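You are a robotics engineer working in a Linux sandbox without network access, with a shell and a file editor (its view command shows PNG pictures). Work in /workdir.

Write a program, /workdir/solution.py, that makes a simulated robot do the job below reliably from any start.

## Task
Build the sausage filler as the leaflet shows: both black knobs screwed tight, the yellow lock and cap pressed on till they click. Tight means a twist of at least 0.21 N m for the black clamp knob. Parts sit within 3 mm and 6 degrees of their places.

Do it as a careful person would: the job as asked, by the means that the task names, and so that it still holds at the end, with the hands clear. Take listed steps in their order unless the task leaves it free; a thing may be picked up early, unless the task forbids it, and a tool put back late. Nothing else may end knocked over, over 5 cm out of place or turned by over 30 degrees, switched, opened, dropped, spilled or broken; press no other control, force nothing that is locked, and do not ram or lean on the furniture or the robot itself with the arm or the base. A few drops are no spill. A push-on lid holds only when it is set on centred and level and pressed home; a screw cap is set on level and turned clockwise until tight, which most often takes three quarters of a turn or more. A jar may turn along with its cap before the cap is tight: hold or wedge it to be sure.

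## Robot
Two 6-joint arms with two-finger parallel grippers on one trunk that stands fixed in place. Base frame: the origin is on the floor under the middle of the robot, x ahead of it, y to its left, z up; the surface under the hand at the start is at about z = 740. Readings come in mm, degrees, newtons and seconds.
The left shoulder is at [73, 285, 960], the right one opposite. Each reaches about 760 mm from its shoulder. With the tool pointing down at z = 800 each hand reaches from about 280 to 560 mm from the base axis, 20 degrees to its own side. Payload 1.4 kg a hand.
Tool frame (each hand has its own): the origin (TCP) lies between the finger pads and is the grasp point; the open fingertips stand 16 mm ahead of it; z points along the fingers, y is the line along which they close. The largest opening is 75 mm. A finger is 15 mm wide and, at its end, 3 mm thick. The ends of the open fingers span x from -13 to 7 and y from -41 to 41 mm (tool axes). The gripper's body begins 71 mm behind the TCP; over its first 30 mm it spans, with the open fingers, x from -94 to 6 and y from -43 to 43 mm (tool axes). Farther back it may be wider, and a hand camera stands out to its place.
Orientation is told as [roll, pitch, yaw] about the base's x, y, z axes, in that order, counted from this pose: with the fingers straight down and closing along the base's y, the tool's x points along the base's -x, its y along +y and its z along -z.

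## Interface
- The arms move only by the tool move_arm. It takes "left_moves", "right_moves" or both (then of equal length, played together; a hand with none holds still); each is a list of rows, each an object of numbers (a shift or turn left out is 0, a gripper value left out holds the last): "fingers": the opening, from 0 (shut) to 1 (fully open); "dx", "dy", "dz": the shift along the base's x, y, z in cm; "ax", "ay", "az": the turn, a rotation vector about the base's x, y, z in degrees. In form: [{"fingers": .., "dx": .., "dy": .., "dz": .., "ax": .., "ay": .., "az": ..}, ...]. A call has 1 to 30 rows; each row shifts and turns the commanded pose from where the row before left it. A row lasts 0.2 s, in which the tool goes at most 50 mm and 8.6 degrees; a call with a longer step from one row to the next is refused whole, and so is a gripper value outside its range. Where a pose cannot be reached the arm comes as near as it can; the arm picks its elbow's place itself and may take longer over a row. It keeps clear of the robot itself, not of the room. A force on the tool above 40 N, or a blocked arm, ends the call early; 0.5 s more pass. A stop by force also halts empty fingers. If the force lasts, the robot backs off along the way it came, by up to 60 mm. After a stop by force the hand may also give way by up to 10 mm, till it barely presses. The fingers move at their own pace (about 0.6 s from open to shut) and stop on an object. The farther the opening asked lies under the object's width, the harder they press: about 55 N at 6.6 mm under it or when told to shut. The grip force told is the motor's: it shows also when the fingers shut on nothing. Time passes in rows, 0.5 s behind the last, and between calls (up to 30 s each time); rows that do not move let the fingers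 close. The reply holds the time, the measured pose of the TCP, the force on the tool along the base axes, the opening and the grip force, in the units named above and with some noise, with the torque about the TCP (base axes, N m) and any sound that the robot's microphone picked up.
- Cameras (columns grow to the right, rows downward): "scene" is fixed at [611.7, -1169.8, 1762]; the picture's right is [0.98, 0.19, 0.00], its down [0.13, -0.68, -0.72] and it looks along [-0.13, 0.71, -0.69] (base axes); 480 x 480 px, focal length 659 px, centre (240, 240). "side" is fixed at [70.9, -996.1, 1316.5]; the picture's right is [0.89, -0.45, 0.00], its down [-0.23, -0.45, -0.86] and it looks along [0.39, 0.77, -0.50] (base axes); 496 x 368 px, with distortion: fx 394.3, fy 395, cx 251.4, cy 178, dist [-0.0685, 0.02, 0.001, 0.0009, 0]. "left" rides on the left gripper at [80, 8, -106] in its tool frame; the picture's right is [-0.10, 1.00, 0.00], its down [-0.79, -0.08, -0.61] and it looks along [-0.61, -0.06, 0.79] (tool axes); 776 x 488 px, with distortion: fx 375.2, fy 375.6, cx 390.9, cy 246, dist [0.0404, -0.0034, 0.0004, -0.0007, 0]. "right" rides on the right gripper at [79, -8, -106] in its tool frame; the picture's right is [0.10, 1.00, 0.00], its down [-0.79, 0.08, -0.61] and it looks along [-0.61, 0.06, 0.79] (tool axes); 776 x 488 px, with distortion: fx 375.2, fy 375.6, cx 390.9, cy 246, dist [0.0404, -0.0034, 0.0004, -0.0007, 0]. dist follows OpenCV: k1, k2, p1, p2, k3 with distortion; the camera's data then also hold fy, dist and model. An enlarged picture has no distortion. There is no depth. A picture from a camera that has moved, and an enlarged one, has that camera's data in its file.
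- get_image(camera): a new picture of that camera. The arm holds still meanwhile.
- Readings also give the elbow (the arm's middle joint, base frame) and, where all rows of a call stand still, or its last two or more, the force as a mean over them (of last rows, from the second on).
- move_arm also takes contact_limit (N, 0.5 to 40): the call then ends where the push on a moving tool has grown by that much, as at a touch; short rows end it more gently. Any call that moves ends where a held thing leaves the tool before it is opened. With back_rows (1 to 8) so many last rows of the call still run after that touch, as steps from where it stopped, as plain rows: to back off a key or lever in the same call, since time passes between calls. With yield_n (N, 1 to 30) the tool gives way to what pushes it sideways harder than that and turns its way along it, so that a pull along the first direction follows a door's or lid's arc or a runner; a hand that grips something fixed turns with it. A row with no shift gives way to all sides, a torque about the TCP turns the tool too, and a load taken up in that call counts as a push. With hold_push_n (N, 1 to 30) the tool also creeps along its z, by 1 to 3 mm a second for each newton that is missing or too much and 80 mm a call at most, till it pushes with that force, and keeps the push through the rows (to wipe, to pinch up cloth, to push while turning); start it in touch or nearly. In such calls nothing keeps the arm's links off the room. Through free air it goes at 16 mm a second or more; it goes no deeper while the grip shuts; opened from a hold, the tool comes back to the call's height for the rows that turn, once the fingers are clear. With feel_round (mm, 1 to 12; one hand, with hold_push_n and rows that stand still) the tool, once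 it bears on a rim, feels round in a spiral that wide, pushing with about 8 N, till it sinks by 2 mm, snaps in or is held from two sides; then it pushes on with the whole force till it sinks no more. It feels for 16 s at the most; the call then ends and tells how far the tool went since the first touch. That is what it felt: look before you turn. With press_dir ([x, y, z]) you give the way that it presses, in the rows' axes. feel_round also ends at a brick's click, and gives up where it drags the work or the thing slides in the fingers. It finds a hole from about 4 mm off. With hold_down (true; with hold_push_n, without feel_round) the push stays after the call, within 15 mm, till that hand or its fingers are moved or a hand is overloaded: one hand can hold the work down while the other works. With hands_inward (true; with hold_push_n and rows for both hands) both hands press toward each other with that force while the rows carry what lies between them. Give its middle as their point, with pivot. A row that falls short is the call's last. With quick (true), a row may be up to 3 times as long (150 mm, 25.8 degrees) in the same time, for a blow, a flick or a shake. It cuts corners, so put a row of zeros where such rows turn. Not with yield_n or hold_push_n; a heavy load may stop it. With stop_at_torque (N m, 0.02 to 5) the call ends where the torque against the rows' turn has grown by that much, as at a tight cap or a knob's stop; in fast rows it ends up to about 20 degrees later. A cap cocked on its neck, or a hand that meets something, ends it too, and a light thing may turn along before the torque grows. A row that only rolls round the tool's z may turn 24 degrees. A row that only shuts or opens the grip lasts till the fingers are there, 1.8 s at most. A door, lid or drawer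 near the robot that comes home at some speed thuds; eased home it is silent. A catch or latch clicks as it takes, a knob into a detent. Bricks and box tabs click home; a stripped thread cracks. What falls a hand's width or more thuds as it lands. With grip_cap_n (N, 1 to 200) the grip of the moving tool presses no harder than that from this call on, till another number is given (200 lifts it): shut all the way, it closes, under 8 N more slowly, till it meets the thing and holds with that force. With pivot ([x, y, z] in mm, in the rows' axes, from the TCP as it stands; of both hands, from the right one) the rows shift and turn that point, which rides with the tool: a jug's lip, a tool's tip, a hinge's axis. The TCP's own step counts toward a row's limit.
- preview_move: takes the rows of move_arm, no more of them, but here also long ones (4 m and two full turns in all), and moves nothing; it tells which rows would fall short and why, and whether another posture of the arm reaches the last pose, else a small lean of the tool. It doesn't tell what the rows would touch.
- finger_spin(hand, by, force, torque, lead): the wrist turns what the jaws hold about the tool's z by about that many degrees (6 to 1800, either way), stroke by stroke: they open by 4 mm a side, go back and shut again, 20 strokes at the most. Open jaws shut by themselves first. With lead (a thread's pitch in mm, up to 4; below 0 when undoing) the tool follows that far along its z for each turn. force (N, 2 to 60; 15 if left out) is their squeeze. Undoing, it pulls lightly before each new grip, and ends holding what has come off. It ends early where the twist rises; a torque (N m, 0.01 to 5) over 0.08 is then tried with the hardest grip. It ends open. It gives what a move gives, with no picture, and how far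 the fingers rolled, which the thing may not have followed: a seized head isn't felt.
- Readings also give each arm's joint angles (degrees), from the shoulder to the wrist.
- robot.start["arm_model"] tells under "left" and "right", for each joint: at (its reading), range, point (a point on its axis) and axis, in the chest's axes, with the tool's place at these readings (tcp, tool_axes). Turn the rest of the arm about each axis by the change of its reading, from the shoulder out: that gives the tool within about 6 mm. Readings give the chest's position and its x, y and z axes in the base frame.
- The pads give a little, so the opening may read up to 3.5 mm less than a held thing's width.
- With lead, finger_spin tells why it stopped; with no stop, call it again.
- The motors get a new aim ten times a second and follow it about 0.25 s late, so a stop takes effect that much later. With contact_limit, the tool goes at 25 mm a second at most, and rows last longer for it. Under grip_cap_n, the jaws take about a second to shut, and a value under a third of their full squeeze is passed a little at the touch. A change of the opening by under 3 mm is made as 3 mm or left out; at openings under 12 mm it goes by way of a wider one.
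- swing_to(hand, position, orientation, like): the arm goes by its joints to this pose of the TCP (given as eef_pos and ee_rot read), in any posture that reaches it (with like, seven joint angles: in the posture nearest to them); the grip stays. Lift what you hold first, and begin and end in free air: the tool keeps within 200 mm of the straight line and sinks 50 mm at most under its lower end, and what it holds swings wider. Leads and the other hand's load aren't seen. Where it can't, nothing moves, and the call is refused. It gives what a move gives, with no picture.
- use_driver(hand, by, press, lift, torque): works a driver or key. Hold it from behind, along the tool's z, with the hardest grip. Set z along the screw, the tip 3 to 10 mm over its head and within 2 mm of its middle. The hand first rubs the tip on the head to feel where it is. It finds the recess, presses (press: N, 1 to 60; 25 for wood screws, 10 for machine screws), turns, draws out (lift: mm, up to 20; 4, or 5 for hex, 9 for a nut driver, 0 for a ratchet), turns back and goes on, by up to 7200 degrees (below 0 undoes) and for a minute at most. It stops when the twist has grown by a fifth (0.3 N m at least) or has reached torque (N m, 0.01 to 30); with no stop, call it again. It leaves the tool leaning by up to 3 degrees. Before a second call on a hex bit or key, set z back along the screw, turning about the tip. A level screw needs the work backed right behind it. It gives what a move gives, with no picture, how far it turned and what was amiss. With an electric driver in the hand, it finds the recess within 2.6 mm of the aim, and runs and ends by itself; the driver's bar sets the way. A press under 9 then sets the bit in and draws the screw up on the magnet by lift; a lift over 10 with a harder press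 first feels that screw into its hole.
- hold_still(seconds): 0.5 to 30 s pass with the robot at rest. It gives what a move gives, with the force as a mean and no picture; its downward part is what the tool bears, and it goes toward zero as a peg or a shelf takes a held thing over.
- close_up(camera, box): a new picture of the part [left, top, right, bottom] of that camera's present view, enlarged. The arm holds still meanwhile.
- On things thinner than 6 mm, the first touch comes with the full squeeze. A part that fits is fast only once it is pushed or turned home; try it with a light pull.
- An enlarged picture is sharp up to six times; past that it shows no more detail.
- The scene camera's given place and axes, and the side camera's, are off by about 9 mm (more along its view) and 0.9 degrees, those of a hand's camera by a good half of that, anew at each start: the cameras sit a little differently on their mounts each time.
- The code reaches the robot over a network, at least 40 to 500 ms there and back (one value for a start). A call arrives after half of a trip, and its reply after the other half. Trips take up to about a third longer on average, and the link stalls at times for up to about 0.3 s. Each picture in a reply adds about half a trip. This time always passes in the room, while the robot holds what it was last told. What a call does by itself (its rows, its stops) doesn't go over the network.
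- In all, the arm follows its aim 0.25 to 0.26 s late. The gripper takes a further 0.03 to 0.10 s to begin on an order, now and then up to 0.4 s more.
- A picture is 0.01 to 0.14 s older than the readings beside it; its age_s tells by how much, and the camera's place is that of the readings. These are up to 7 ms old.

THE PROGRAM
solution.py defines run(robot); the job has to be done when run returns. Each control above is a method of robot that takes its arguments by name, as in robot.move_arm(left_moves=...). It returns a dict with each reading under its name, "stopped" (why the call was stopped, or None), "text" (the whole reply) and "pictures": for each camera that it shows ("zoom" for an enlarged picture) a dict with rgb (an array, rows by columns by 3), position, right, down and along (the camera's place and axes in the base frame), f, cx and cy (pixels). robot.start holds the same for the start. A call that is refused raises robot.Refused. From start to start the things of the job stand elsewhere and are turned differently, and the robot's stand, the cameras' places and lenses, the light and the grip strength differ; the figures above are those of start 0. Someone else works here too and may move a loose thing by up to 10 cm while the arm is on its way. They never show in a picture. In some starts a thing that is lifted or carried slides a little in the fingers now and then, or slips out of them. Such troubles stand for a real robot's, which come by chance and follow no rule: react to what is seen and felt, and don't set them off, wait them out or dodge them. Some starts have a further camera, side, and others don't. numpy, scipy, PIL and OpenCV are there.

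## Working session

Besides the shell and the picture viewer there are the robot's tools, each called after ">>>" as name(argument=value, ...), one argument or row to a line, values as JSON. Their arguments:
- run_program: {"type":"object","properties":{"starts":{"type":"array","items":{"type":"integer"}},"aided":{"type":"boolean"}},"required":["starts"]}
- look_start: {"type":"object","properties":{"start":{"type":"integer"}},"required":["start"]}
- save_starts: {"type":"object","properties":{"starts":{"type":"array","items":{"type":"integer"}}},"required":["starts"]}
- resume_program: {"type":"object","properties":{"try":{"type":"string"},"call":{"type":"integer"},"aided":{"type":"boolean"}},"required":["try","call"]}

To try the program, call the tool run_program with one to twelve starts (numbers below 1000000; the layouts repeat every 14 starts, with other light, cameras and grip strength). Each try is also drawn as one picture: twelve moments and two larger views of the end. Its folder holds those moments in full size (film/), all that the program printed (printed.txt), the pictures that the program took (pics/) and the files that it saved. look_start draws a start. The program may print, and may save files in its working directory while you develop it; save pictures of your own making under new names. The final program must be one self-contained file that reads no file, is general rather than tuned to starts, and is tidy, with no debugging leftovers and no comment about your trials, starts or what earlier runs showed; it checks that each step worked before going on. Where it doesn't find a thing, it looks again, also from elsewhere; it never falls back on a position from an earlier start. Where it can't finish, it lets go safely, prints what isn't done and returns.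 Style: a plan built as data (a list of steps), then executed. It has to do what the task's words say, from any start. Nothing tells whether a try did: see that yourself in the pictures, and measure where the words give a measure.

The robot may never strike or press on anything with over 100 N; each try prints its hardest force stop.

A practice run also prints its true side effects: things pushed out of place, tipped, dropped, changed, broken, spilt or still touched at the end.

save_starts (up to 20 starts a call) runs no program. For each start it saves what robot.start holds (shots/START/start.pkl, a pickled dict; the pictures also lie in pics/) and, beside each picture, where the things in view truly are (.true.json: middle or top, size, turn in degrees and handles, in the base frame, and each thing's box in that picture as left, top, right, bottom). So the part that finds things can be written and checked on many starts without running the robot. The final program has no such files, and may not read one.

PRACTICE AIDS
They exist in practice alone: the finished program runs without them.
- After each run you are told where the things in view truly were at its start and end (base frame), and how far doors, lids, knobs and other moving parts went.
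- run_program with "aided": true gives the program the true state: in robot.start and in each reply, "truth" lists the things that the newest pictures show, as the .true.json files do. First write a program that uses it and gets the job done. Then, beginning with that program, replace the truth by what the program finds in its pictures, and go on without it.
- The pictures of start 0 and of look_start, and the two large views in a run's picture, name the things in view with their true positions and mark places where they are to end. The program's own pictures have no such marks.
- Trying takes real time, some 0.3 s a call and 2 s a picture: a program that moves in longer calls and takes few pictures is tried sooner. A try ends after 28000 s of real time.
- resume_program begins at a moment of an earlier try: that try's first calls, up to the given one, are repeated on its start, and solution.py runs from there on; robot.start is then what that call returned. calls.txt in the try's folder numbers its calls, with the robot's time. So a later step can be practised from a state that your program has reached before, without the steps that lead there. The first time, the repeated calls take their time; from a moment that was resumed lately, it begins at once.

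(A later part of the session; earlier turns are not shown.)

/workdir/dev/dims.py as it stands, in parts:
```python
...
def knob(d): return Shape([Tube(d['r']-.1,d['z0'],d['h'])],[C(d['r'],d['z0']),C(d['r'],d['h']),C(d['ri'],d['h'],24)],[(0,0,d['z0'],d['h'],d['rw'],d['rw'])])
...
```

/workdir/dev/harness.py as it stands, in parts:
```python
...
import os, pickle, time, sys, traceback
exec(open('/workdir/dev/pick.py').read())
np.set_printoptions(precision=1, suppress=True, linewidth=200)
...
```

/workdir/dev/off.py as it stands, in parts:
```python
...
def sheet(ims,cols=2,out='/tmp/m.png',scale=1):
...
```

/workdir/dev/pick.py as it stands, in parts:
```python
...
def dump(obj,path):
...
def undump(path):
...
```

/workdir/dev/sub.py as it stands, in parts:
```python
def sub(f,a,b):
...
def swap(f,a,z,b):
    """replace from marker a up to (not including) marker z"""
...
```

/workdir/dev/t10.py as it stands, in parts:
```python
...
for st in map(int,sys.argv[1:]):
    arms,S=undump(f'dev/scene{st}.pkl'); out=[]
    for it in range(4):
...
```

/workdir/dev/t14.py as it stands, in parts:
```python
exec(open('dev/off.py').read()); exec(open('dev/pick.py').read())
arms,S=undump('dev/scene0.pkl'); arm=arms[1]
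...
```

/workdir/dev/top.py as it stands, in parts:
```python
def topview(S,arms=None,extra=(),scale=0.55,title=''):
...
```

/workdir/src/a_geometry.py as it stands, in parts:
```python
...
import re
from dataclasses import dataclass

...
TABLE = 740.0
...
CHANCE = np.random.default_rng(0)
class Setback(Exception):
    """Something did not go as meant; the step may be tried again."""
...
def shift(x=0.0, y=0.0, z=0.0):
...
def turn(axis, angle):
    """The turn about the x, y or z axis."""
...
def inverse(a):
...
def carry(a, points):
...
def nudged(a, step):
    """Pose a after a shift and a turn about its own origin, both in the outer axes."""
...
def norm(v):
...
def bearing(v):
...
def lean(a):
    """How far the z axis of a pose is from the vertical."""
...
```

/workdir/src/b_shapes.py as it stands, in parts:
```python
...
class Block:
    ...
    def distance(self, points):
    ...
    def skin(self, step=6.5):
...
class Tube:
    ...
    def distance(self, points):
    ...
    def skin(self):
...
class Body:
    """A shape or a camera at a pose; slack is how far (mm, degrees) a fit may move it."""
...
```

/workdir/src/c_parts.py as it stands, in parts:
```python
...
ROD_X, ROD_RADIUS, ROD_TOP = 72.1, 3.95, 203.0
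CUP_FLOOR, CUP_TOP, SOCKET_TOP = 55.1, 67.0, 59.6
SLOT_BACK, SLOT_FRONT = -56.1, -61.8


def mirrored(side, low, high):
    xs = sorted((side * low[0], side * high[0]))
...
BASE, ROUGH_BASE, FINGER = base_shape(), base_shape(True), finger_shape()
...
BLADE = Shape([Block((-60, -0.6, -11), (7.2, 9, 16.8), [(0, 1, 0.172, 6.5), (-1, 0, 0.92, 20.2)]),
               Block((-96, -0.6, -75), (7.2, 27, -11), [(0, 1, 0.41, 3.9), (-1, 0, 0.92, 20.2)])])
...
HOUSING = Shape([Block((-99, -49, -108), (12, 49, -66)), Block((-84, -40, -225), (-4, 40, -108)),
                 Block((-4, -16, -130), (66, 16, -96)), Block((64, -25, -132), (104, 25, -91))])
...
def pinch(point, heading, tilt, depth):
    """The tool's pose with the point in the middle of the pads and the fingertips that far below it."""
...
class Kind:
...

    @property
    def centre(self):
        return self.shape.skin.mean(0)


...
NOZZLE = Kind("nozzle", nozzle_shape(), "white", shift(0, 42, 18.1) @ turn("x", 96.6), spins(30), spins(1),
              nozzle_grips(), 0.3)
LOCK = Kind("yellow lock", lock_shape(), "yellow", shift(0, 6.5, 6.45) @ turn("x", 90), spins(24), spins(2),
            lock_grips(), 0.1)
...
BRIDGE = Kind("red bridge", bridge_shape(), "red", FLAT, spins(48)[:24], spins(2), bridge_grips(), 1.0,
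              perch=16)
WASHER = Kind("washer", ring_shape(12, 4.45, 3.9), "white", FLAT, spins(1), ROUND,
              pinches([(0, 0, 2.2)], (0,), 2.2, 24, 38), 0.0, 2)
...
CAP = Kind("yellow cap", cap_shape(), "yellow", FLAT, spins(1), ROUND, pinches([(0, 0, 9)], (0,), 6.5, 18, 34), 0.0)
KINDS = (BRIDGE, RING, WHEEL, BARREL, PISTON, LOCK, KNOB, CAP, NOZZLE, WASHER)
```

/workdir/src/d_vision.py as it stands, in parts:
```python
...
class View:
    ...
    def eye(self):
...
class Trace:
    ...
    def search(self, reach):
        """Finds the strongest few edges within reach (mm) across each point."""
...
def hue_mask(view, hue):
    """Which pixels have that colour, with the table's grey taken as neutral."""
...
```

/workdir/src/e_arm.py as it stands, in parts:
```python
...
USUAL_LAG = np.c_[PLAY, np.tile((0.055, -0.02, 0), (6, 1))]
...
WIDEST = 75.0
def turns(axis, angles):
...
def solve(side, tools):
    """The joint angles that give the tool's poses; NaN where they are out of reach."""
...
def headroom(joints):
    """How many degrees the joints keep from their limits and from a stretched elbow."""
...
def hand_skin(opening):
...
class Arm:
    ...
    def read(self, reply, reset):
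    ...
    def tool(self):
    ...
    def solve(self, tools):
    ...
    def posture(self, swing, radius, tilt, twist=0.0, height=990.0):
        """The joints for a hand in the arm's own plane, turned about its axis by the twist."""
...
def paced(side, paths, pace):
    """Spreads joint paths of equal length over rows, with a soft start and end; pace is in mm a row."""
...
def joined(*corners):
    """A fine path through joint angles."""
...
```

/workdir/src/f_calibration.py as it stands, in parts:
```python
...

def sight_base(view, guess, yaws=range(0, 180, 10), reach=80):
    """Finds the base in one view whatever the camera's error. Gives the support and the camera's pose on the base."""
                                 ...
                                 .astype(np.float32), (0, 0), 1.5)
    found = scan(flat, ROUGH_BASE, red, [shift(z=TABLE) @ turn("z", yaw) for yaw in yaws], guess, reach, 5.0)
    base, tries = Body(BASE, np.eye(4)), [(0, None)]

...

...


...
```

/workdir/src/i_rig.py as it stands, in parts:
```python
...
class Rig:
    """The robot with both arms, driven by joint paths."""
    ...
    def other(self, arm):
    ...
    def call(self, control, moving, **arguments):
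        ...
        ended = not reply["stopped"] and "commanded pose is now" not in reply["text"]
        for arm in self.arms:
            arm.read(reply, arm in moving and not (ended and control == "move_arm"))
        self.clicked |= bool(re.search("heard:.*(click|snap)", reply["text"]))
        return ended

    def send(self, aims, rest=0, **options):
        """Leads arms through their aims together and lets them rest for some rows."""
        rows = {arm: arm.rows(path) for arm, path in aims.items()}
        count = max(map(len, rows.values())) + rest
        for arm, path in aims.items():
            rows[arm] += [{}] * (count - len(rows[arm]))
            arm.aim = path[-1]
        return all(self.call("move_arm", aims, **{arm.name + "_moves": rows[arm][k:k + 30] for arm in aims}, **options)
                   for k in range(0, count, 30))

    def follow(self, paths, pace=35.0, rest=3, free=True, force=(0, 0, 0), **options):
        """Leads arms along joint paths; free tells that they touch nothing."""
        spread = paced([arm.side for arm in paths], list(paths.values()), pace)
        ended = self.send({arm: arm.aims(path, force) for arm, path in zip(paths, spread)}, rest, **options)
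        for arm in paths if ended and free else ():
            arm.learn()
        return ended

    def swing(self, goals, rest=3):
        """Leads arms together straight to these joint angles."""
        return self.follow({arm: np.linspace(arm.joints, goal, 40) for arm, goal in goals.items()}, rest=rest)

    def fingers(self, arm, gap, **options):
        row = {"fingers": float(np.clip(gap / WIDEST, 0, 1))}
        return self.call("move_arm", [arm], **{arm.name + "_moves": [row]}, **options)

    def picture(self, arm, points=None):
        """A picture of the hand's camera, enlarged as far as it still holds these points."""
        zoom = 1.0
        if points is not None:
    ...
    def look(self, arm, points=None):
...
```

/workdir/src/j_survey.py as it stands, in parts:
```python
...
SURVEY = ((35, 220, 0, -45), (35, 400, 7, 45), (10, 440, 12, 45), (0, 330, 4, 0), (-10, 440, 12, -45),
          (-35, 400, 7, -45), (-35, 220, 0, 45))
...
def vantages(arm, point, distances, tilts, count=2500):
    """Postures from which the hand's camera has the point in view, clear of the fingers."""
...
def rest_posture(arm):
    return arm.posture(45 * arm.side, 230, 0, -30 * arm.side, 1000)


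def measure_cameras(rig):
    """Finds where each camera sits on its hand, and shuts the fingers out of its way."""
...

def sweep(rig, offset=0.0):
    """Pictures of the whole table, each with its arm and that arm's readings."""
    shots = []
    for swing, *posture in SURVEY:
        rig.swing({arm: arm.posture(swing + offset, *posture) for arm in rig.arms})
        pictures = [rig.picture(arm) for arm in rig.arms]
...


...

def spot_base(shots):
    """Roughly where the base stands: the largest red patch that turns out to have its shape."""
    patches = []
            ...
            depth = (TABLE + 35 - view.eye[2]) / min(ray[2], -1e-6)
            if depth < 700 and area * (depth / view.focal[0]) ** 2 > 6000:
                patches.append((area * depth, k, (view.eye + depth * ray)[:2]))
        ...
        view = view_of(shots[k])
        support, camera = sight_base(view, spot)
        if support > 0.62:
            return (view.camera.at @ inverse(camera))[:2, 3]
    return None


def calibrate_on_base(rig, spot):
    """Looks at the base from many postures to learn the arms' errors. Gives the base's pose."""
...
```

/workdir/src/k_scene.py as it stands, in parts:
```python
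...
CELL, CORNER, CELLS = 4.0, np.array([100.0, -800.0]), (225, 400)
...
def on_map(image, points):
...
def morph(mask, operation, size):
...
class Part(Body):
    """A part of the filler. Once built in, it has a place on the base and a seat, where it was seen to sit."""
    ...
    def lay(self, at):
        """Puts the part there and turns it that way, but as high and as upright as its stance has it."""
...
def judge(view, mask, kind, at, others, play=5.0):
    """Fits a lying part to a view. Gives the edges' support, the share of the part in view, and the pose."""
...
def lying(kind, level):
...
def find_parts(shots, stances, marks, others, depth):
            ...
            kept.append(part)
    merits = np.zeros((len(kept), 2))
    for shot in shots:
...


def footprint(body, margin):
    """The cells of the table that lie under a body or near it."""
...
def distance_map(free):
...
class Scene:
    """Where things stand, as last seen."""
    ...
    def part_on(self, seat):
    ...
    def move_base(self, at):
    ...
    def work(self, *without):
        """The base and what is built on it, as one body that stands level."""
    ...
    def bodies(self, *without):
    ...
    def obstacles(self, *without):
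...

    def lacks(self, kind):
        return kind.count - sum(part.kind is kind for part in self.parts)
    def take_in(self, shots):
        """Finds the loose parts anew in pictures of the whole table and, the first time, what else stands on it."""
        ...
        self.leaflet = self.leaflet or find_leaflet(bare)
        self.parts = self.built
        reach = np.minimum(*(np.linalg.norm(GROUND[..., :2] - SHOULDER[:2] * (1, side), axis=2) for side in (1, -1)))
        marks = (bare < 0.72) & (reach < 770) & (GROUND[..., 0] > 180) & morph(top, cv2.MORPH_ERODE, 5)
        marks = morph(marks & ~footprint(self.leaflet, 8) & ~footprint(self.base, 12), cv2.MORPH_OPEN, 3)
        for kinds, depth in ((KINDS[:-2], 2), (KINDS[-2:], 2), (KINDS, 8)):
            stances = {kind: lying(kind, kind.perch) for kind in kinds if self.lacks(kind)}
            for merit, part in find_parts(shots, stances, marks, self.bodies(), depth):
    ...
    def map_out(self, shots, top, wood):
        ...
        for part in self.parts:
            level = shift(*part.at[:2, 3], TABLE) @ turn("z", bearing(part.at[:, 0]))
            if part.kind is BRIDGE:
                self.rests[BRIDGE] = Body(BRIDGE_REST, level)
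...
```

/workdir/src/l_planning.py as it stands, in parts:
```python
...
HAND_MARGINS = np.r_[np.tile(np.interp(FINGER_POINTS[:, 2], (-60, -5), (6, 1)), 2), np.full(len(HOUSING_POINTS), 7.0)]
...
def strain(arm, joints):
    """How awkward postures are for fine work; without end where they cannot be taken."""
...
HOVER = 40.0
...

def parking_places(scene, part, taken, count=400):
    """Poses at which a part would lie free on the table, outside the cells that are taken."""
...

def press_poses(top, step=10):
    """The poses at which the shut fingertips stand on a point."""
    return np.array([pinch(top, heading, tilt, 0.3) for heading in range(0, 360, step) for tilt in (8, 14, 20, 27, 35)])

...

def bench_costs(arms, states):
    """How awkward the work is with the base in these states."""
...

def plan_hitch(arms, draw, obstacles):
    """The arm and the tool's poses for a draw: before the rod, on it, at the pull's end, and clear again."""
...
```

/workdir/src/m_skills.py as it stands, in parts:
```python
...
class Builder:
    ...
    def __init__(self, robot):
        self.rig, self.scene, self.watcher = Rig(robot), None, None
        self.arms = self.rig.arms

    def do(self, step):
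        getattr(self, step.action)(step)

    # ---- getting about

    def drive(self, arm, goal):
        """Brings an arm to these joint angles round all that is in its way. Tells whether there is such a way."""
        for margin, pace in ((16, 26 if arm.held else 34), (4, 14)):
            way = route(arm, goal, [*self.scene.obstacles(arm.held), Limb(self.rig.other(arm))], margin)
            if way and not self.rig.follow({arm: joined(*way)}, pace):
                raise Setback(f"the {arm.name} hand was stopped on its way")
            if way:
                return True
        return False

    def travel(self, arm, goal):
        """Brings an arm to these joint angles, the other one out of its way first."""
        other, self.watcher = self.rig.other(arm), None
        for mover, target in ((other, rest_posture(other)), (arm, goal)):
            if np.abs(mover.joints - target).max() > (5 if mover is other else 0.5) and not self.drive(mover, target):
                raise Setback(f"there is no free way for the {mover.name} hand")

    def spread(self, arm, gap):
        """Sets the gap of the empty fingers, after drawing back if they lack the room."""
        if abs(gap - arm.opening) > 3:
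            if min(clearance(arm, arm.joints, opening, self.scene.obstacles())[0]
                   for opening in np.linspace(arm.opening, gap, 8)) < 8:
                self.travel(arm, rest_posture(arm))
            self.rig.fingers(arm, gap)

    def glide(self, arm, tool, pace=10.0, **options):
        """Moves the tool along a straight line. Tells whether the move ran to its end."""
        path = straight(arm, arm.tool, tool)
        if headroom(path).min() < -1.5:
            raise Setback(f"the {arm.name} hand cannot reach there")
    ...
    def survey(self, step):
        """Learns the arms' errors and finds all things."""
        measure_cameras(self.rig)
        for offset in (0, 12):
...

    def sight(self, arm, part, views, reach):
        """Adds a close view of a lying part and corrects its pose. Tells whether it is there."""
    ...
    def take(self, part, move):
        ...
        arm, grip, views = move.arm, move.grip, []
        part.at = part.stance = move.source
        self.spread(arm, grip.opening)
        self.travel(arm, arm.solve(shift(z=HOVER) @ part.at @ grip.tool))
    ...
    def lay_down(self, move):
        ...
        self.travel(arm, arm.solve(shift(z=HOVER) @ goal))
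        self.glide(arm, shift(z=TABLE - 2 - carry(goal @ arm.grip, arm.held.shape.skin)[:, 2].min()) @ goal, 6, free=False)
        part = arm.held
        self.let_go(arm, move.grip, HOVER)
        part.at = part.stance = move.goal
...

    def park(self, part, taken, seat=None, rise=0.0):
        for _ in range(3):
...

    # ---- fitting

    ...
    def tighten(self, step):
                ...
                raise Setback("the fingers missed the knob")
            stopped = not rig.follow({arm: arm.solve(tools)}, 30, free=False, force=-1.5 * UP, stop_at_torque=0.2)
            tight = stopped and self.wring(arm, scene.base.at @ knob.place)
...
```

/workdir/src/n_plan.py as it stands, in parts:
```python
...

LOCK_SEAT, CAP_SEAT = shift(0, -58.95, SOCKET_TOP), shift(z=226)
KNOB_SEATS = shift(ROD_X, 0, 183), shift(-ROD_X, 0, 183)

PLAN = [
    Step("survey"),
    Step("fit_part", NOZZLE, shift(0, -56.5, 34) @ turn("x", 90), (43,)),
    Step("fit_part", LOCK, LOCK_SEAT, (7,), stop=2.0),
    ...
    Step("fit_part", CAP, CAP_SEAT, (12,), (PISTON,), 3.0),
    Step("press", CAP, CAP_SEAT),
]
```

View /workdir/runs/019_start3/film.png

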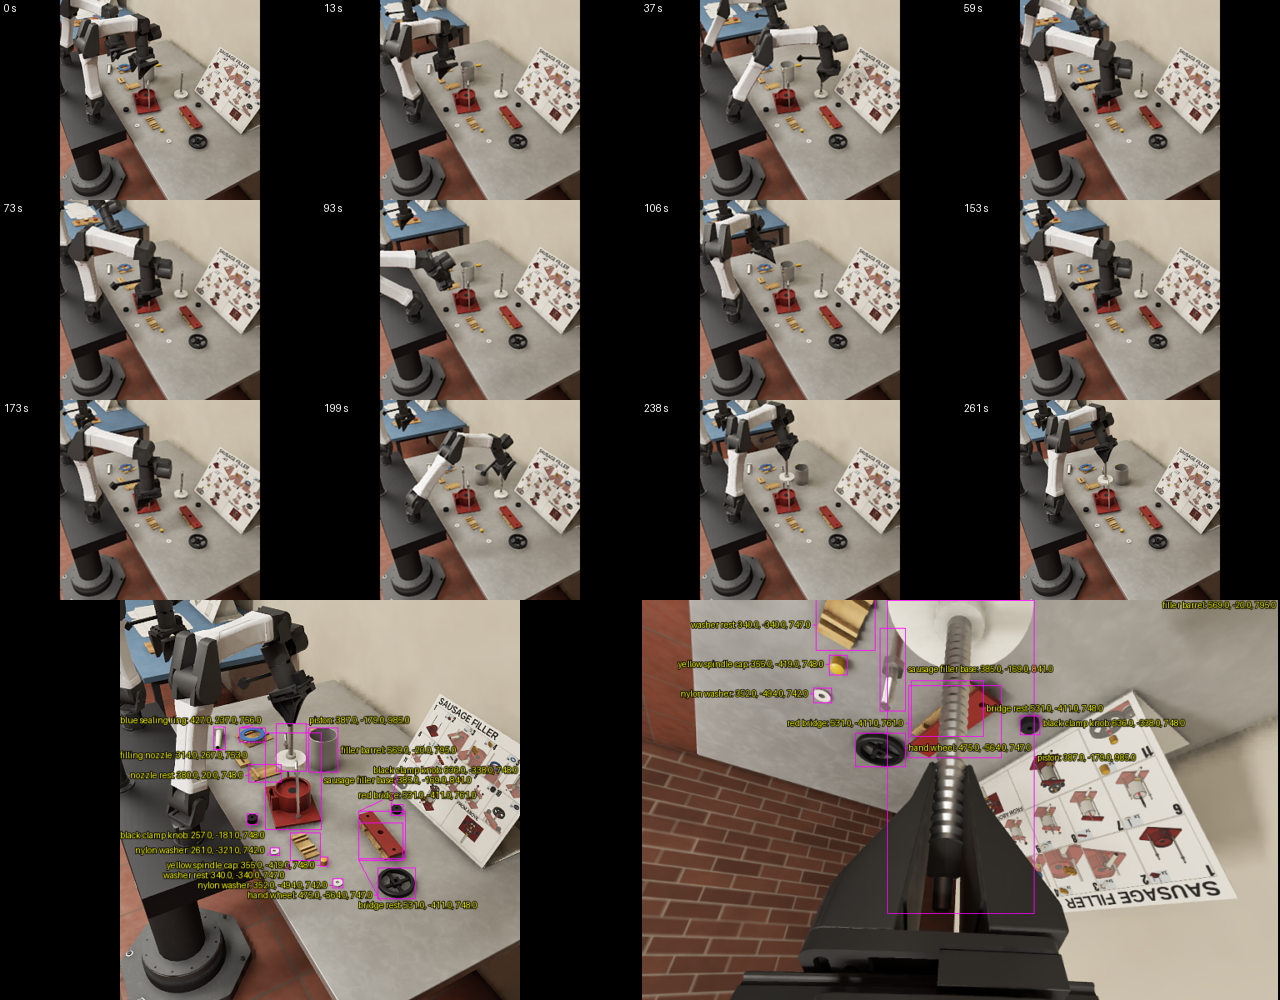

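```bash
cd /workdir; cp -r src /tmp/src_bak1; cat > /tmp/ed.py <<'E'
exec(open('dev/sub.py').read())
swap('src/l_planning.py','def bench_costs(arms, states):','def plan_hitch','''def bench_needs(steps):
    """For each awkward step some poses of the tool on the base that would do, and their costs."""
    needs, built = [], [Body(BASE, np.eye(4))]
    for step in steps:
        ways = []
        if step.action == "press":
            top = carry(step.seat, (0, 0, step.kind.shape.high[2] + 2))
            ways = [(tool, 0, 15, 0) for tool in press_poses(top, (14,))]
        elif step.kind in (NOZZLE, LOCK, BRIDGE):
            ways = [(shift(z=step.release) @ step.seat @ spin @ grip.tool, freed(grip), step.entries[0] + 14, grip.cost)
                    for grip in step.kind.grips for spin in step.kind.symmetry if not grip.rough]
        ways = [([tool, shift(z=rise) @ tool], cost) for tool, gap, rise, cost in ways
                if all((body.distance(carry(tool, hand_skin(gap))) > HAND_MARGINS).all() for body in built)]
        needs += [tuple(map(np.array, zip(*ways[::len(ways) // 20 + 1])))] if ways else []
        built += [Body(step.kind.shape, step.seat)] if step.action == "fit_part" else []
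    return needs


def bench_costs(arms, needs, states):
    """How awkward the work is with the base in these states."""
    cells, back = np.unique(np.round(states / (8, 8, 4)) * (8, 8, 4), axis=0, return_inverse=True)
    costs = np.full((len(needs), len(cells)), 20.0)
    for arm, (cost, (tools, extra)) in itertools.product(arms, zip(costs, needs)):
        near = np.flatnonzero(np.linalg.norm(cells[:, :2] - arm.shoulder[:2], axis=1) < 540)
        for some in np.array_split(near, len(near) // 200 + 1):
            joints = arm.solve(state_pose(cells[some])[:, None, None] @ tools)
            awkward = strain(arm, joints) + np.maximum(9 - headroom(joints), 0)
            cost[some] = np.minimum(cost[some], (awkward.mean(2) + extra).min(1))
    return costs.sum(0)[back.ravel()] + (np.maximum(340 - states[:, 0], 0) / 20) ** 2


@dataclass
class Draw:
    """One pull on a rod: the poses that the base passes, the parts in its way, and the cells that it will sweep."""
    rod: int
    poses: np.ndarray
    in_the_way: list
    swept: np.ndarray


def plan_draws(arms, scene, needs, count=2400):
    """The first pulls of the best ways to draw the base to a better place in one or two pulls, best first."""
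    start = np.r_[scene.base.at[:2, 3], bearing(scene.base.at[:, 0])]
    rooms = [scene.room, *(distance_map(~footprint(part, 0)) for part in scene.loose)]
    spare = [min(14, on_map(room, placed(start, PLATE)).min() - 2) for room in rooms]

    def rate(ways):
        states, costs, stages = np.tile(start, (len(ways), 1)), np.zeros(len(ways)), []
        for rods, pulls in zip(ways[:, :, 0].T, ways[:, :, 1:].swapaxes(0, 1)):
            hitch, length = states[:, :2] + rods[:, None] * ROD_X * turns(2, states[:, 2])[:, :2, 0], np.hypot(*pulls.T)
            radii = np.linalg.norm(np.array([hitch, hitch + pulls]) - [[[arm.shoulder[:2]]] for arm in arms], axis=3)
            fine = (np.abs(radii - 500) < 180).all(1).any(0) & (length < 280) & ((hitch + pulls)[:, 0] > 300)
            costs += np.where(length > 0, np.where(fine, 2 + length / 200, np.inf), 0)
            stages.append(drawn(states, rods, pulls))
            states = stages[-1][-1]
        passed = np.vstack(stages)
        plates = placed(passed[1::2], PLATE)
        touched = np.array([on_map(room, plates).min((0, 2)) < least for room, least in zip(rooms, spare)])
        fine = np.isfinite(costs) & ~touched[0]
        costs[fine] += bench_costs(arms, needs, states[fine]) + touched[1:, fine].sum(0)
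        return np.where(fine, costs, np.inf), passed, touched[1:]

    ways = np.dstack([CHANCE.choice((-1, 1), (count, 2)), CHANCE.normal((-50, 0), 80, (count, 2, 2))])
    ways[::2, 1, 1:] = 0
    for spread in (30, 15, 8):
        best = ways[np.argsort(rate(ways)[0])[:80]]
        ways = np.vstack([best, *(best + CHANCE.normal(0, (0, spread, spread), best.shape) * (best != 0) for _ in range(12))])
    (costs, passed, touched), idle = rate(ways), bench_costs(arms, needs, start[None])[0]
    for k in np.argsort(costs)[:300:3]:
        if costs[k] < idle - 1:
            swept = np.zeros(CELLS[::-1], np.uint8)
            for plate in (placed(start, PLATE), *placed(passed[:, k], PLATE), placed(passed[-1, k], SPOUT)):
                cv2.fillConvexPoly(swept, cv2.convexHull(np.rint((plate - CORNER) / CELL).astype(np.int32)), 1)
            yield Draw(ways[k, 0, 0], state_pose(np.vstack([start, passed[2:12:3, k]])),
                       list(itertools.compress(scene.loose, touched[:, k])), morph(swept, cv2.MORPH_DILATE, 15))


''')
sub('src/l_planning.py','''def press_poses(top, step=10):
    """The poses at which the shut fingertips stand on a point."""
    return np.array([pinch(top, heading, tilt, 0.3) for heading in range(0, 360, step) for tilt in (8, 14, 20, 27, 35)])''','''def press_poses(top, tilts=(8, 14, 20, 27, 35)):
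    """The poses at which the shut fingertips stand on a point."""
    return np.array([pinch(top, heading, tilt, 0.3) for heading in range(0, 360, 10) for tilt in tilts])''')
sub('src/l_planning.py','''def parking_places(''','''def in_the_way(move, rise, parts):
    """Those of the parts that leave the hand no room for a move, and the cells of the table that it needs."""
    ends = ((move.source @ move.grip.tool, move.grip.opening, HOVER), (move.goal @ move.grip.tool, freed(move.grip), rise))
    needed = [footprint(Body(shape, tool), 30) for tool, _, _ in ends for shape in (HOUSING, BLADE)]
    return [part for part in parts if not all(has_room(move.arm, *end, [part]) for end in ends)], np.any(needed, 0)


def parking_places(''')

# survey
sub('src/j_survey.py','return arm.posture(45 * arm.side, 230, 0, -30 * arm.side, 1000)','return arm.posture(45 * arm.side, 230, 6, -30 * arm.side, 1030)')
sub('src/j_survey.py','''def sweep(rig, offset=0.0):
    """Pictures of the whole table, each with its arm and that arm's readings."""
    shots = []
    for swing, *posture in SURVEY:
        rig.swing({arm: arm.posture(swing + offset, *posture) for arm in rig.arms})''','''def sweep(rig, offset=0.0, height=990.0):
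    """Pictures of the whole table, each with its arm and that arm's readings."""
    shots = []
    for swing, radius, tilt, twist in SURVEY:
        rig.swing({arm: arm.posture(swing + offset, radius, tilt + (height - 990) / 4.5, twist, height) for arm in rig.arms})''')
sub('src/j_survey.py','''def spot_base(shots):
    """Roughly where the base stands: the largest red patch that turns out to have its shape."""''','''def levelled(at):
    return shift(*at[:2, 3], TABLE) @ turn("z", bearing(at[:, 0]))


def spot_base(shots, shape=BASE):
    """The base's pose: that of the largest red patch that turns out to have its shape."""''')
sub('src/j_survey.py','''        support, camera = sight_base(view, spot)
        if support > 0.62:
            return (view.camera.at @ inverse(camera))[:2, 3]
    return None''','''        support, camera = sight_base(view, spot, shape)
        if support > 0.6:
            return levelled(view.camera.at @ inverse(camera))
    raise Setback("the base is not to be seen")''')
sub('src/j_survey.py','area * (depth / view.focal[0]) ** 2 > 6000','area * (depth / view.focal[0]) ** 2 > 5000')
sub('src/f_calibration.py','def sight_base(view, guess, yaws=range(0, 180, 10), reach=80):','def sight_base(view, guess, shape=BASE):')
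sub('src/f_calibration.py','''for yaw in yaws], guess, reach, 5.0)
    base, tries = Body(BASE, np.eye(4))''','''for yaw in range(0, 180, 10)], guess, 80, 5.0)
    base, tries = Body(shape, np.eye(4))''')

# scene
swap('src/k_scene.py','''    merits = np.zeros((len(kept), 2))''','def footprint','''    return sorted(zip(merits(shots, kept, others, 0.0), kept), key=lambda item: -item[0])


def merits(shots, parts, others, trust):
    """How well the pictures bear each part out; one that they hardly show gets the trust."""
    sums = np.tile((0.1 * trust, 0.1), (len(parts), 1))
    for view in map(view_of, shots if parts else ()):
        masks = {hue: hue_mask(view, hue) for hue in {part.kind.hue for part in parts}}
        for total, part in zip(sums, parts):
            support, share, _ = judge(view, masks[part.kind.hue], part.kind, part.at, [b for b in others if b is not part])
            total += share * (300 / norm(part.middle - view.eye)) ** 2 * np.array([support, 1])
    return sums[:, 0] / sums[:, 1]


''')
sub('src/k_scene.py','''        self.parts = self.built
''','''        self.parts = self.built + list(itertools.compress(self.loose, merits(shots, self.loose, self.bodies(), 1.0) > 0.5))
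''')
sub('src/k_scene.py','''        marks = morph(marks & ~footprint(self.leaflet, 8) & ~footprint(self.base, 12), cv2.MORPH_OPEN, 3)
''','''        known = [footprint(body, 8 if body is self.leaflet else 12) for body in (self.leaflet, self.base, *self.loose)]
        marks = morph(marks & ~np.any(known, 0), cv2.MORPH_OPEN, 3)
''')
sub('src/k_scene.py','''            stances = {kind: lying(kind, kind.perch) for kind in kinds if self.lacks(kind)}''','''            stances = {kind: lying(kind, kind.perch * (first or depth == 2)) for kind in kinds if self.lacks(kind)}''')
sub('src/k_scene.py','''            level = shift(*part.at[:2, 3], TABLE) @ turn("z", bearing(part.at[:, 0]))
''','''            level = levelled(part.at)
''')

# rig
sub('src/i_rig.py','''        self.clicked |= bool(re.search("heard:.*(click|snap)", reply["text"]))
''','''        self.clicked |= bool(re.search("heard:.*(click|snap)", reply["text"]))
        for arm in moving:
            if arm.held and "left the tool" in reply["text"]:
                raise Setback(f"the {arm.held.kind.name} has slipped from the fingers")
''')

f='src/m_skills.py'
sub(f,'''    def do(self, step):
        getattr(self, step.action)(step)
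''','''    def do(self, step):
        """Does a step; after a setback it backs out, looks round and tries again. Tells whether it is done."""
        for attempt in range(6):
            try:
                if attempt:
                    self.back_out()
                    self.look_round()
                getattr(self, step.action)(step)
                return True
            except (Setback, self.rig.robot.Refused, ValueError, cv2.error) as setback:
                print(f"Setback: {setback}.")
        return False

    def back_out(self):
        """Lifts both hands clear, puts back what they hold and brings them to rest."""
        for arm in self.arms:
            move, self.rig.clicked = self.move if arm.held else None, self.rig.clicked
            if move and abs(arm.opening - move.grip.width + 1.5) > 4:
                arm.held = None
            self.rig.follow({arm: np.array([arm.joints] * 2)}, free=False)
            if not arm.held and arm.opening > 4:
                self.rig.fingers(arm, freed(move.grip) if move else arm.opening + 8, grip_cap_n=200)
            self.rise(arm, min(TABLE + 300 - arm.tool[2, 3], 60) + 80 * bool(arm.held))
        if any(arm.held for arm in self.arms):
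            self.move.grip.cost += 1
            self.lay_down(dataclasses.replace(self.move, goal=self.move.source))
        self.rest()

    def rest(self, step=None):
        """Brings both hands up and away from the work."""
        first = max(self.arms, key=lambda arm: arm is self.watcher)
        if self.scene:
            self.travel(self.rig.other(first), rest_posture(self.rig.other(first)))
''')
sub(f,'self.rig, self.scene, self.watcher = Rig(robot), None, None','self.rig, self.scene, self.watcher, self.move = Rig(robot), None, None, None')
swap(f,'''        measure_cameras(self.rig)''','    def sight(self','''        for arm in self.arms:
            if arm.opening < WIDEST - 3:
                self.rig.fingers(arm, WIDEST)
        measure_cameras(self.rig)
        shots = sweep(self.rig)
        scene = Scene(calibrate_on_base(self.rig, spot_base(shots)[:2, 3]))
        scene.take_in(shots)
        self.scene = scene

    def look_round(self):
        """Finds the base and the loose parts anew."""
        scene = self.scene
        if scene:
            for arm in self.arms:
                self.spread(arm, 0)
            top = max(body.skin[:, 2].max() for body in (scene.base, *scene.parts))
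            shots = sweep(self.rig, CHANCE.uniform(-10, 10), top + 47)
            scene.move_base(spot_base(shots, scene.work().shape))
            scene.take_in(shots)

    def overlook(self, arm):
        """Finds the base anew from above, near where it is taken to be."""
        middle = carry(self.scene.base.at, (0, 0, 50))
        choices = vantages(arm, middle, (280, 450), (-15, 35))
        choices = choices[arm.tools(choices)[:, 2, 3] > 1000]
        for goal in choices[np.argsort(strain(arm, choices))[:30:10]]:
            self.travel(arm, goal)
            view = self.rig.look(arm)
            support, camera = sight_base(view, middle[:2])
            if support > 0.7:
                return self.scene.move_base(levelled(view.camera.at @ inverse(camera)))
        raise Setback("the base is not where it was")

''')
sub(f,'''        part.at = part.stance = move.source
''','''        self.move, part.at, part.stance = move, move.source, move.source
''')
swap(f,'''        self.glide(arm, shift(z=TABLE - 2 -''','''        self.let_go(arm, move.grip, HOVER)''','''        part, self.move = arm.held, move
        wanted, lowest = (carry(at, part.shape.skin)[:, 2].min() for at in (move.goal, goal @ arm.grip))
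        self.glide(arm, shift(z=wanted - 2 - lowest) @ goal, 6, free=False)
''')
swap(f,'''    def park(self''','''    # ---- fitting''','''    def park(self, part, taken, seat=None, rise=0.0, depth=2):
        """Lays a part on a free spot outside the cells that are taken, other parts out of its way first."""
        scene = self.scene
        for _ in range(4):
            others = [other for other in scene.loose if other is not part]
            move = plan_parking(self.arms, scene, part, taken, scene.obstacles(), seat, rise)
            if move and self.take(part, move):
                return self.lay_down(move)
            if not move:
                move = depth and plan_parking(self.arms, scene, part, taken, scene.obstacles(*others), seat, rise)
                if not move:
                    break
                blockers, needed = in_the_way(move, HOVER, others)
                for blocker in blockers:
                    self.park(blocker, taken | needed, depth=depth - 1)
        raise Setback(f"the {part.kind.name} cannot be moved")

    def fetch(self, step):
        """Takes a part for a step in such a way that it can be built in. Gives the move."""
        scene, rise = self.scene, step.entries[0] + 14

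        def easiest(*ignored):
            moves = [(plan_move(self.arms, part, seat, rise, [part, *scene.obstacles(part, *ignored)],
                                scene.obstacles(part, *ignored)), part) for part in scene.loose if part.kind is step.kind]
            if not moves:
                raise Setback(f"the {step.kind.name} is not to be seen")
            return min(moves, key=lambda item: item[0].cost if item[0] else np.inf)

        for _ in range(6):
            seat, taken = scene.base.at @ shift(z=step.release) @ step.seat, scene.bench()
            move, part = easiest()
            if move and self.take(part, move):
                return move
            if not move:
                move, part = easiest(*scene.loose)
                blockers, needed = in_the_way(move, rise, [other for other in scene.loose if other is not part]) if move else ([], 0)
                for blocker in blockers:
                    self.park(blocker, taken | needed)
                if not blockers:
                    self.park(part, taken, seat, rise)
        raise Setback(f"the {step.kind.name} cannot be taken")

    # ---- drawing the base near

    def place_base(self, step):
        """Draws the base by its rods to where the hands can do all steps well."""
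        scene, needs = self.scene, bench_needs(PLAN)
        for _ in range(4):
            hitches = ((draw, plan_hitch(self.arms, draw, scene.obstacles(scene.base, *draw.in_the_way)))
                       for draw in plan_draws(self.arms, scene, needs))
            draw, hitch = next((pair for pair in hitches if pair[1]), (None, None))
            if draw is None:
                break
            for part in draw.in_the_way:
                self.park(part, draw.swept)
            hitch = plan_hitch(self.arms, draw, scene.obstacles(scene.base))
            if hitch:
                self.pull(*hitch, draw)

    def pull(self, arm, tools, draw):
        """Holds a rod loosely and leads it across the table."""
        self.spread(arm, 34)
        self.travel(arm, arm.solve(tools[0]))
        self.glide(arm, tools[1], 8)
        self.rig.fingers(arm, 0, grip_cap_n=15)
        if abs(arm.opening - 2 * ROD_RADIUS + 1) > 3.5:
            raise Setback("the fingers missed the rod")
        way = (tools[-2] - tools[1])[:3, 3]
        self.rig.follow({arm: joined(*arm.solve(tools[1:-1]))}, 6, free=False, force=8 * way / norm(way))
        self.glide(arm, arm.tool, free=False)
        self.rig.fingers(arm, 34, grip_cap_n=200)
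        self.scene.move_base(shift(*(arm.tool - tools[-2])[:2, 3]) @ draw.poses[-1])
        self.glide(arm, arm.tool @ inverse(tools[-2]) @ tools[-1], 8)
        self.rise(arm, 120, 20)
        self.overlook(arm)

''')
sub(f,'''        if np.abs''','''        if np.abs''') if 0 else None
sub('src/k_scene.py','''    def lacks(self''','''    def bench(self):
        """The cells of the table that the work on the base needs."""
        return footprint(self.base, 50) | footprint(Body(NOZZLE.shape, self.base.at @ NOZZLE_SEAT), 50)

    def lacks(self''')
sub('src/c_parts.py','''SLOT_BACK, SLOT_FRONT = -56.1, -61.8
''','''SLOT_BACK, SLOT_FRONT = -56.1, -61.8
NOZZLE_SEAT, LOCK_SEAT = shift(0, -56.5, 34) @ turn("x", 90), shift(0, -58.95, SOCKET_TOP)
KNOB_SEATS, CAP_SEAT = (shift(ROD_X, 0, 183), shift(-ROD_X, 0, 183)), shift(z=226)
''') if 'SLOT_BACK, SLOT_FRONT =' in open('src/c_parts.py').read() else print('seats: not in c_parts')
swap('src/n_plan.py','LOCK_SEAT, CAP_SEAT =','PLAN = [','')
sub('src/n_plan.py','''    Step("fit_part", NOZZLE, shift(0, -56.5, 34) @ turn("x", 90), (43,)),''','''    Step("place_base"),
    Step("fit_part", NOZZLE, NOZZLE_SEAT, (43,)),''')
sub('src/n_plan.py','''    Step("press", CAP, CAP_SEAT),
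]
''','''    Step("press", CAP, CAP_SEAT),
    Step("rest"),
]


def run(robot):
    builder = Builder(robot)
    for k, step in enumerate(PLAN):
        if not builder.do(step):
            builder.do(Step("give_up"))
            print("Not done:", ", ".join(map(str, PLAN[k:])))
            return
    print("The sausage filler is built.")
''')
sub('src/n_plan.py','''    @property
    def release''','''    def __str__(self):
        return self.action.replace("_", " ") + (f" ({self.kind.name})" if self.kind else "")

    @property
    def release''')
sub('src/a_geometry.py','from dataclasses import dataclass','from dataclasses import dataclass, replace')
sub(f,'dataclasses.replace','replace')
sub(f,'move, self.rig.clicked = self.move if arm.held else None, self.rig.clicked','move = self.move if arm.held else None')
sub(f,'''        first = max(self.arms, key=lambda arm: arm is self.watcher)
        if self.scene:
            self.travel(self.rig.other(first), rest_posture(self.rig.other(first)))
''','''        arm = self.rig.other(self.watcher or self.arms[0])
        if self.scene:
            self.travel(arm, rest_posture(arm))

    def give_up(self, step):
        self.back_out()
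''')
E
python3 /tmp/ed.py; grep -n "SLOT_BACK, SLOT_FRONT =" src/*; ./build.sh
```

```text
src/c_parts.py:7:SLOT_BACK, SLOT_FRONT = -56.1, -61.8
2443 solution.py
```

```bash
cd /workdir; cat > dev/mock.py <<'E'
# kinematic mock: python3 dev/mock.py [-v] layout[:seed] ...   (seed>0 scatters some parts)
exec(open('dev/off.py').read()); exec(open('dev/pick.py').read()); exec(open('dev/top.py').read())
import traceback
V='-v' in sys.argv
class R: 
    class Refused(Exception): pass
class MockRig(Rig):
    def __init__(s,arms): s.arms,s.robot,s.clicked,s.rows,s.width=arms,R,False,0,0
    def put(s,arm,q):
        arm.sensed=arm.reading=q-arm.offsets; arm.aim=arm.sensed.copy(); arm.force=np.zeros(3); arm.torque=np.array([0,0,.5])
        if arm.held: arm.held.at=arm.tool@arm.grip
    def follow(s,paths,pace=35.,rest=3,free=True,force=(0,0,0),**o):
        for arm,p in paths.items():
            assert np.isfinite(p).all(),'nan path'
            s.rows+=len(paced([arm.side],[p],pace)[0])+rest+3; s.put(arm,p[-1])
        if norm(force)>14: s.clicked=True
        if 'stop_at_torque' in o: s.strokes=getattr(s,'strokes',0)+1; return s.strokes%3>0
        return True
    def send(s,aims,rest=0,**o): return True
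    def fingers(s,arm,gap,**o):
        s.rows+=6; arm.opening=gap if s.width is None else s.width; s.width=None; return True
    def look(s,*a): return None
class Mock(Builder):
    def __init__(s,arms,scene): s.rig=MockRig(arms); s.arms,s.scene,s.watcher,s.move,s.out=arms,scene,None,None,[]; s.rig.width=None
    def survey(s,step): pass
    def look_round(s): pass
    def sight(s,*a): return True
    def sight_held(s,*a): return True
    def sight_work(s,*a): return True
    def compare(s,*a,**k): return True
    def found_on_seat(s,*a): return False
    def overlook(s,arm):
        s.scene.move_base(s.scene.base.at@nudged(np.eye(4),NOISE.normal(0,(5,5,0,0,0,4)))); s.note('@(%.0f,%.0f|%.0f)'%(*s.scene.base.at[:2,3],bearing(s.scene.base.at[:,0])))
        s.rig.put(arm,rest_posture(arm))
    def note(s,t):
        s.out.append(t)
        if V: print('   ',t,'cpu %.1f'%time.process_time(),flush=True)
    def take(s,part,move):
        f=s.rig.fingers; g=move.grip
        def fingers(arm,gap,**o):
            if gap==0 or (g.opening<g.width and gap==g.width+12): s.rig.width=g.width-1.5
            return f(arm,gap,**o)
        s.spread(move.arm,g.opening); s.rig.fingers=fingers
        try: return Builder.take(s,part,move)
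        finally: del s.rig.fingers
    def lay_down(s,move): s.note('park %s(%s %.1f)'%(move.arm.held.kind.name.split()[-1],move.arm.name[0],move.cost)); Builder.lay_down(s,move)
    def insert(s,arm,step,seat):
        m=s.move; s.note('%s %s%.0f>%.0f c%.1f'%(step.kind.name.split()[-1],arm.name[0],180-lean(m.source@m.grip.tool),180-lean(m.goal@m.grip.tool),m.cost)); Builder.insert(s,arm,step,seat)
        if not s.watcher: s.note('NOWATCH')
    def pull(s,arm,tools,draw):
        s.note('pull %s %.0f'%(arm.name[0],norm((tools[-2]-tools[1])[:3,3]))); s.spread(arm,34); s.rig.width=7; Builder.pull(s,arm,tools,draw)
    def come_over(s,arm,*a):
        r=Builder.come_over(s,arm,*a); return r
    def tighten(s,step):
        f=s.rig.fingers; knob=s.scene.part_on(step.seat)
        arm,tools=plan_strokes(s.arms,s.scene.base.at@knob.place,s.scene.obstacles(knob)); s.note('turn %s%d'%(arm.name[0],5*len(tools))); s.spread(arm,46)
        for a in s.arms:
            if a is not arm: s.spread(a,0)
        def fingers(arm,gap,**o):
            if gap==0: s.rig.width=28.5
            return f(arm,gap,**o)
        s.rig.fingers=fingers
        try: Builder.tighten(s,step)
        finally: del s.rig.fingers
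_print=print
def print(*a,**k):
    if a and str(a[0]).startswith('Setback'):
        B.note('!!'+str(a[0])[8:].upper())
        if V: traceback.print_exc(limit=-3)
    else: _print(*a,**k)
def scatter_parts(S,rng):
    # a new layout in the same room: the base and the loose parts anywhere on the table within reach
    def fits(b,others,lim):
        r=min(norm(b.middle[:2]-(60,300*s)) for s in (1,-1))
        return r<lim and b.middle[0]>200 and on_map(S.room,b.skin).min()>12 and all(not (footprint(b,14)&footprint(o,0)).any() for o in others)
    done=[p for p in S.parts if p.kind.perch]
    for b in [S.base]+[p for p in S.parts if not p.kind.perch]:
        at=b.at.copy()
        for k in range(3000):
            d=shift(*(at[:2,3]+rng.normal(0,60+k/10,2)))@turn('z',rng.uniform(0,360)); b.at=d@shift(*-at[:2,3])@at
            if fits(b,done,640 if b is S.base else 690) and (b is not S.base or b.middle[0]>370): break
        done.append(b)
for arg in [a for a in sys.argv[1:] if a[0]!='-']:
    st,seed=map(int,(arg+':0').split(':')[:2]); CHANCE=np.random.default_rng(seed); NOISE=np.random.default_rng(seed+1)
    arms,S=undump(f'dev/scene{st}.pkl'); t0=time.process_time(); costs=[(g,g.cost) for k in KINDS for g in k.grips]
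    for p in S.parts:
        p.place=p.seat=None; p.stance=lying(p.kind,p.kind.perch)[0]; p.shape=p.kind.shape; p.lay(p.at)
    if S.lacks(WASHER): S.parts.append(Part(WASHER,shift(520,-330,TABLE)))
    if seed: scatter_parts(S,NOISE)
    B=Mock(arms,S); ims=[topview(S,scale=.5,title=arg)]
    for a in arms: a.held=None; a.opening=0; a.lag=USUAL_LAG.copy(); B.rig.put(a,rest_posture(a))
    ok=True
    for k,step in enumerate(PLAN):
        if not B.do(step): ok=False; break
        if step.action=='place_base': ims.append(topview(S,scale=.5))
    if not ok: dump((arms,S,k),f'/tmp/fail_{st}_{seed}.pkl')
    ims.append(topview(S,scale=.5)); sheet(ims,1,f'/tmp/mock_{st}_{seed}.png')
    out=[t for i,t in enumerate(B.out) if i==0 or t!=B.out[i-1]]
    if '-q' in sys.argv: out=[t for t in out if t.startswith(('!!','NOW','@'))]+['%d parks'%sum(t.startswith('park') for t in out)]
    print(arg,'OK' if ok else 'FAIL %s'%step,'cpu %.0f sim %.0f:'%(time.process_time()-t0,B.rig.rows*.2),', '.join(out),flush=True)
    for g,c in costs: g.cost=c
E
export OMP_NUM_THREADS=1 OPENBLAS_NUM_THREADS=1; timeout 500 python3 dev/mock.py -v 0 2>&1 | tail -50
```

```text
Setback: the right hand cannot reach there
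    turn r205 cpu 41.8
    !! THE RIGHT HAND CANNOT REACH THERE. cpu 42.3
Traceback (most recent call last):
  File "/workdir/dev/mock.py", line 63, in tighten
    try: Builder.tighten(s,step)
         ~~~~~~~~~~~~~~~^^^^^^^^
  File "/workdir/src/m_skills.py", line 482, in tighten
    self.glide(arm, tools[0], 6)
    ~~~~~~~~~~^^^^^^^^^^^^^^^^^^
  File "/workdir/src/m_skills.py", line 115, in glide
    raise Setback(f"the {arm.name} hand cannot reach there")
Setback: the right hand cannot reach there
    turn r205 cpu 42.8
    !! THE RIGHT HAND CANNOT REACH THERE. cpu 43.4
Traceback (most recent call last):
  File "/workdir/dev/mock.py", line 63, in tighten
    try: Builder.tighten(s,step)
         ~~~~~~~~~~~~~~~^^^^^^^^
  File "/workdir/src/m_skills.py", line 482, in tighten
    self.glide(arm, tools[0], 6)
    ~~~~~~~~~~^^^^^^^^^^^^^^^^^^
  File "/workdir/src/m_skills.py", line 115, in glide
    raise Setback(f"the {arm.name} hand cannot reach there")
Setback: the right hand cannot reach there
    turn r205 cpu 43.8
    !! THE RIGHT HAND CANNOT REACH THERE. cpu 44.2
Traceback (most recent call last):
  File "/workdir/dev/mock.py", line 63, in tighten
    try: Builder.tighten(s,step)
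         ~~~~~~~~~~~~~~~^^^^^^^^
  File "/workdir/src/m_skills.py", line 482, in tighten
    self.glide(arm, tools[0], 6)
    ~~~~~~~~~~^^^^^^^^^^^^^^^^^^
  File "/workdir/src/m_skills.py", line 115, in glide
    raise Setback(f"the {arm.name} hand cannot reach there")
Setback: the right hand cannot reach there
    turn r205 cpu 44.7
    !! THE RIGHT HAND CANNOT REACH THERE. cpu 45.3
Traceback (most recent call last):
  File "/workdir/dev/mock.py", line 63, in tighten
    try: Builder.tighten(s,step)
         ~~~~~~~~~~~~~~~^^^^^^^^
  File "/workdir/src/m_skills.py", line 482, in tighten
    self.glide(arm, tools[0], 6)
    ~~~~~~~~~~^^^^^^^^^^^^^^^^^^
  File "/workdir/src/m_skills.py", line 115, in glide
    raise Setback(f"the {arm.name} hand cannot reach there")
Setback: the right hand cannot reach there
0 FAIL tighten (black knob) cpu 44 sim 630: park lock(r 1.6), pull r 160, @(383,-65|-29), nozzle r33>26 c3.5, park lock(r 1.7), lock r26>64 c4.0, ring l18>18 c2.5, NOWATCH, barrel l34>34 c3.4, piston l34>34 c3.5, bridge r18>18 c4.2, washer r18>18 c1.7, washer r18>18 c1.4, knob r18>18 c1.6, turn r205, !! THE RIGHT HAND CANNOT REACH THERE., turn r205, !! THE RIGHT HAND CANNOT REACH THERE., turn r205, !! THE RIGHT HAND CANNOT REACH THERE., turn r205, !! THE RIGHT HAND CANNOT REACH THERE., turn r205, !! THE RIGHT HAND CANNOT REACH THERE., turn r205, !! THE RIGHT HAND CANNOT REACH THERE.
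```

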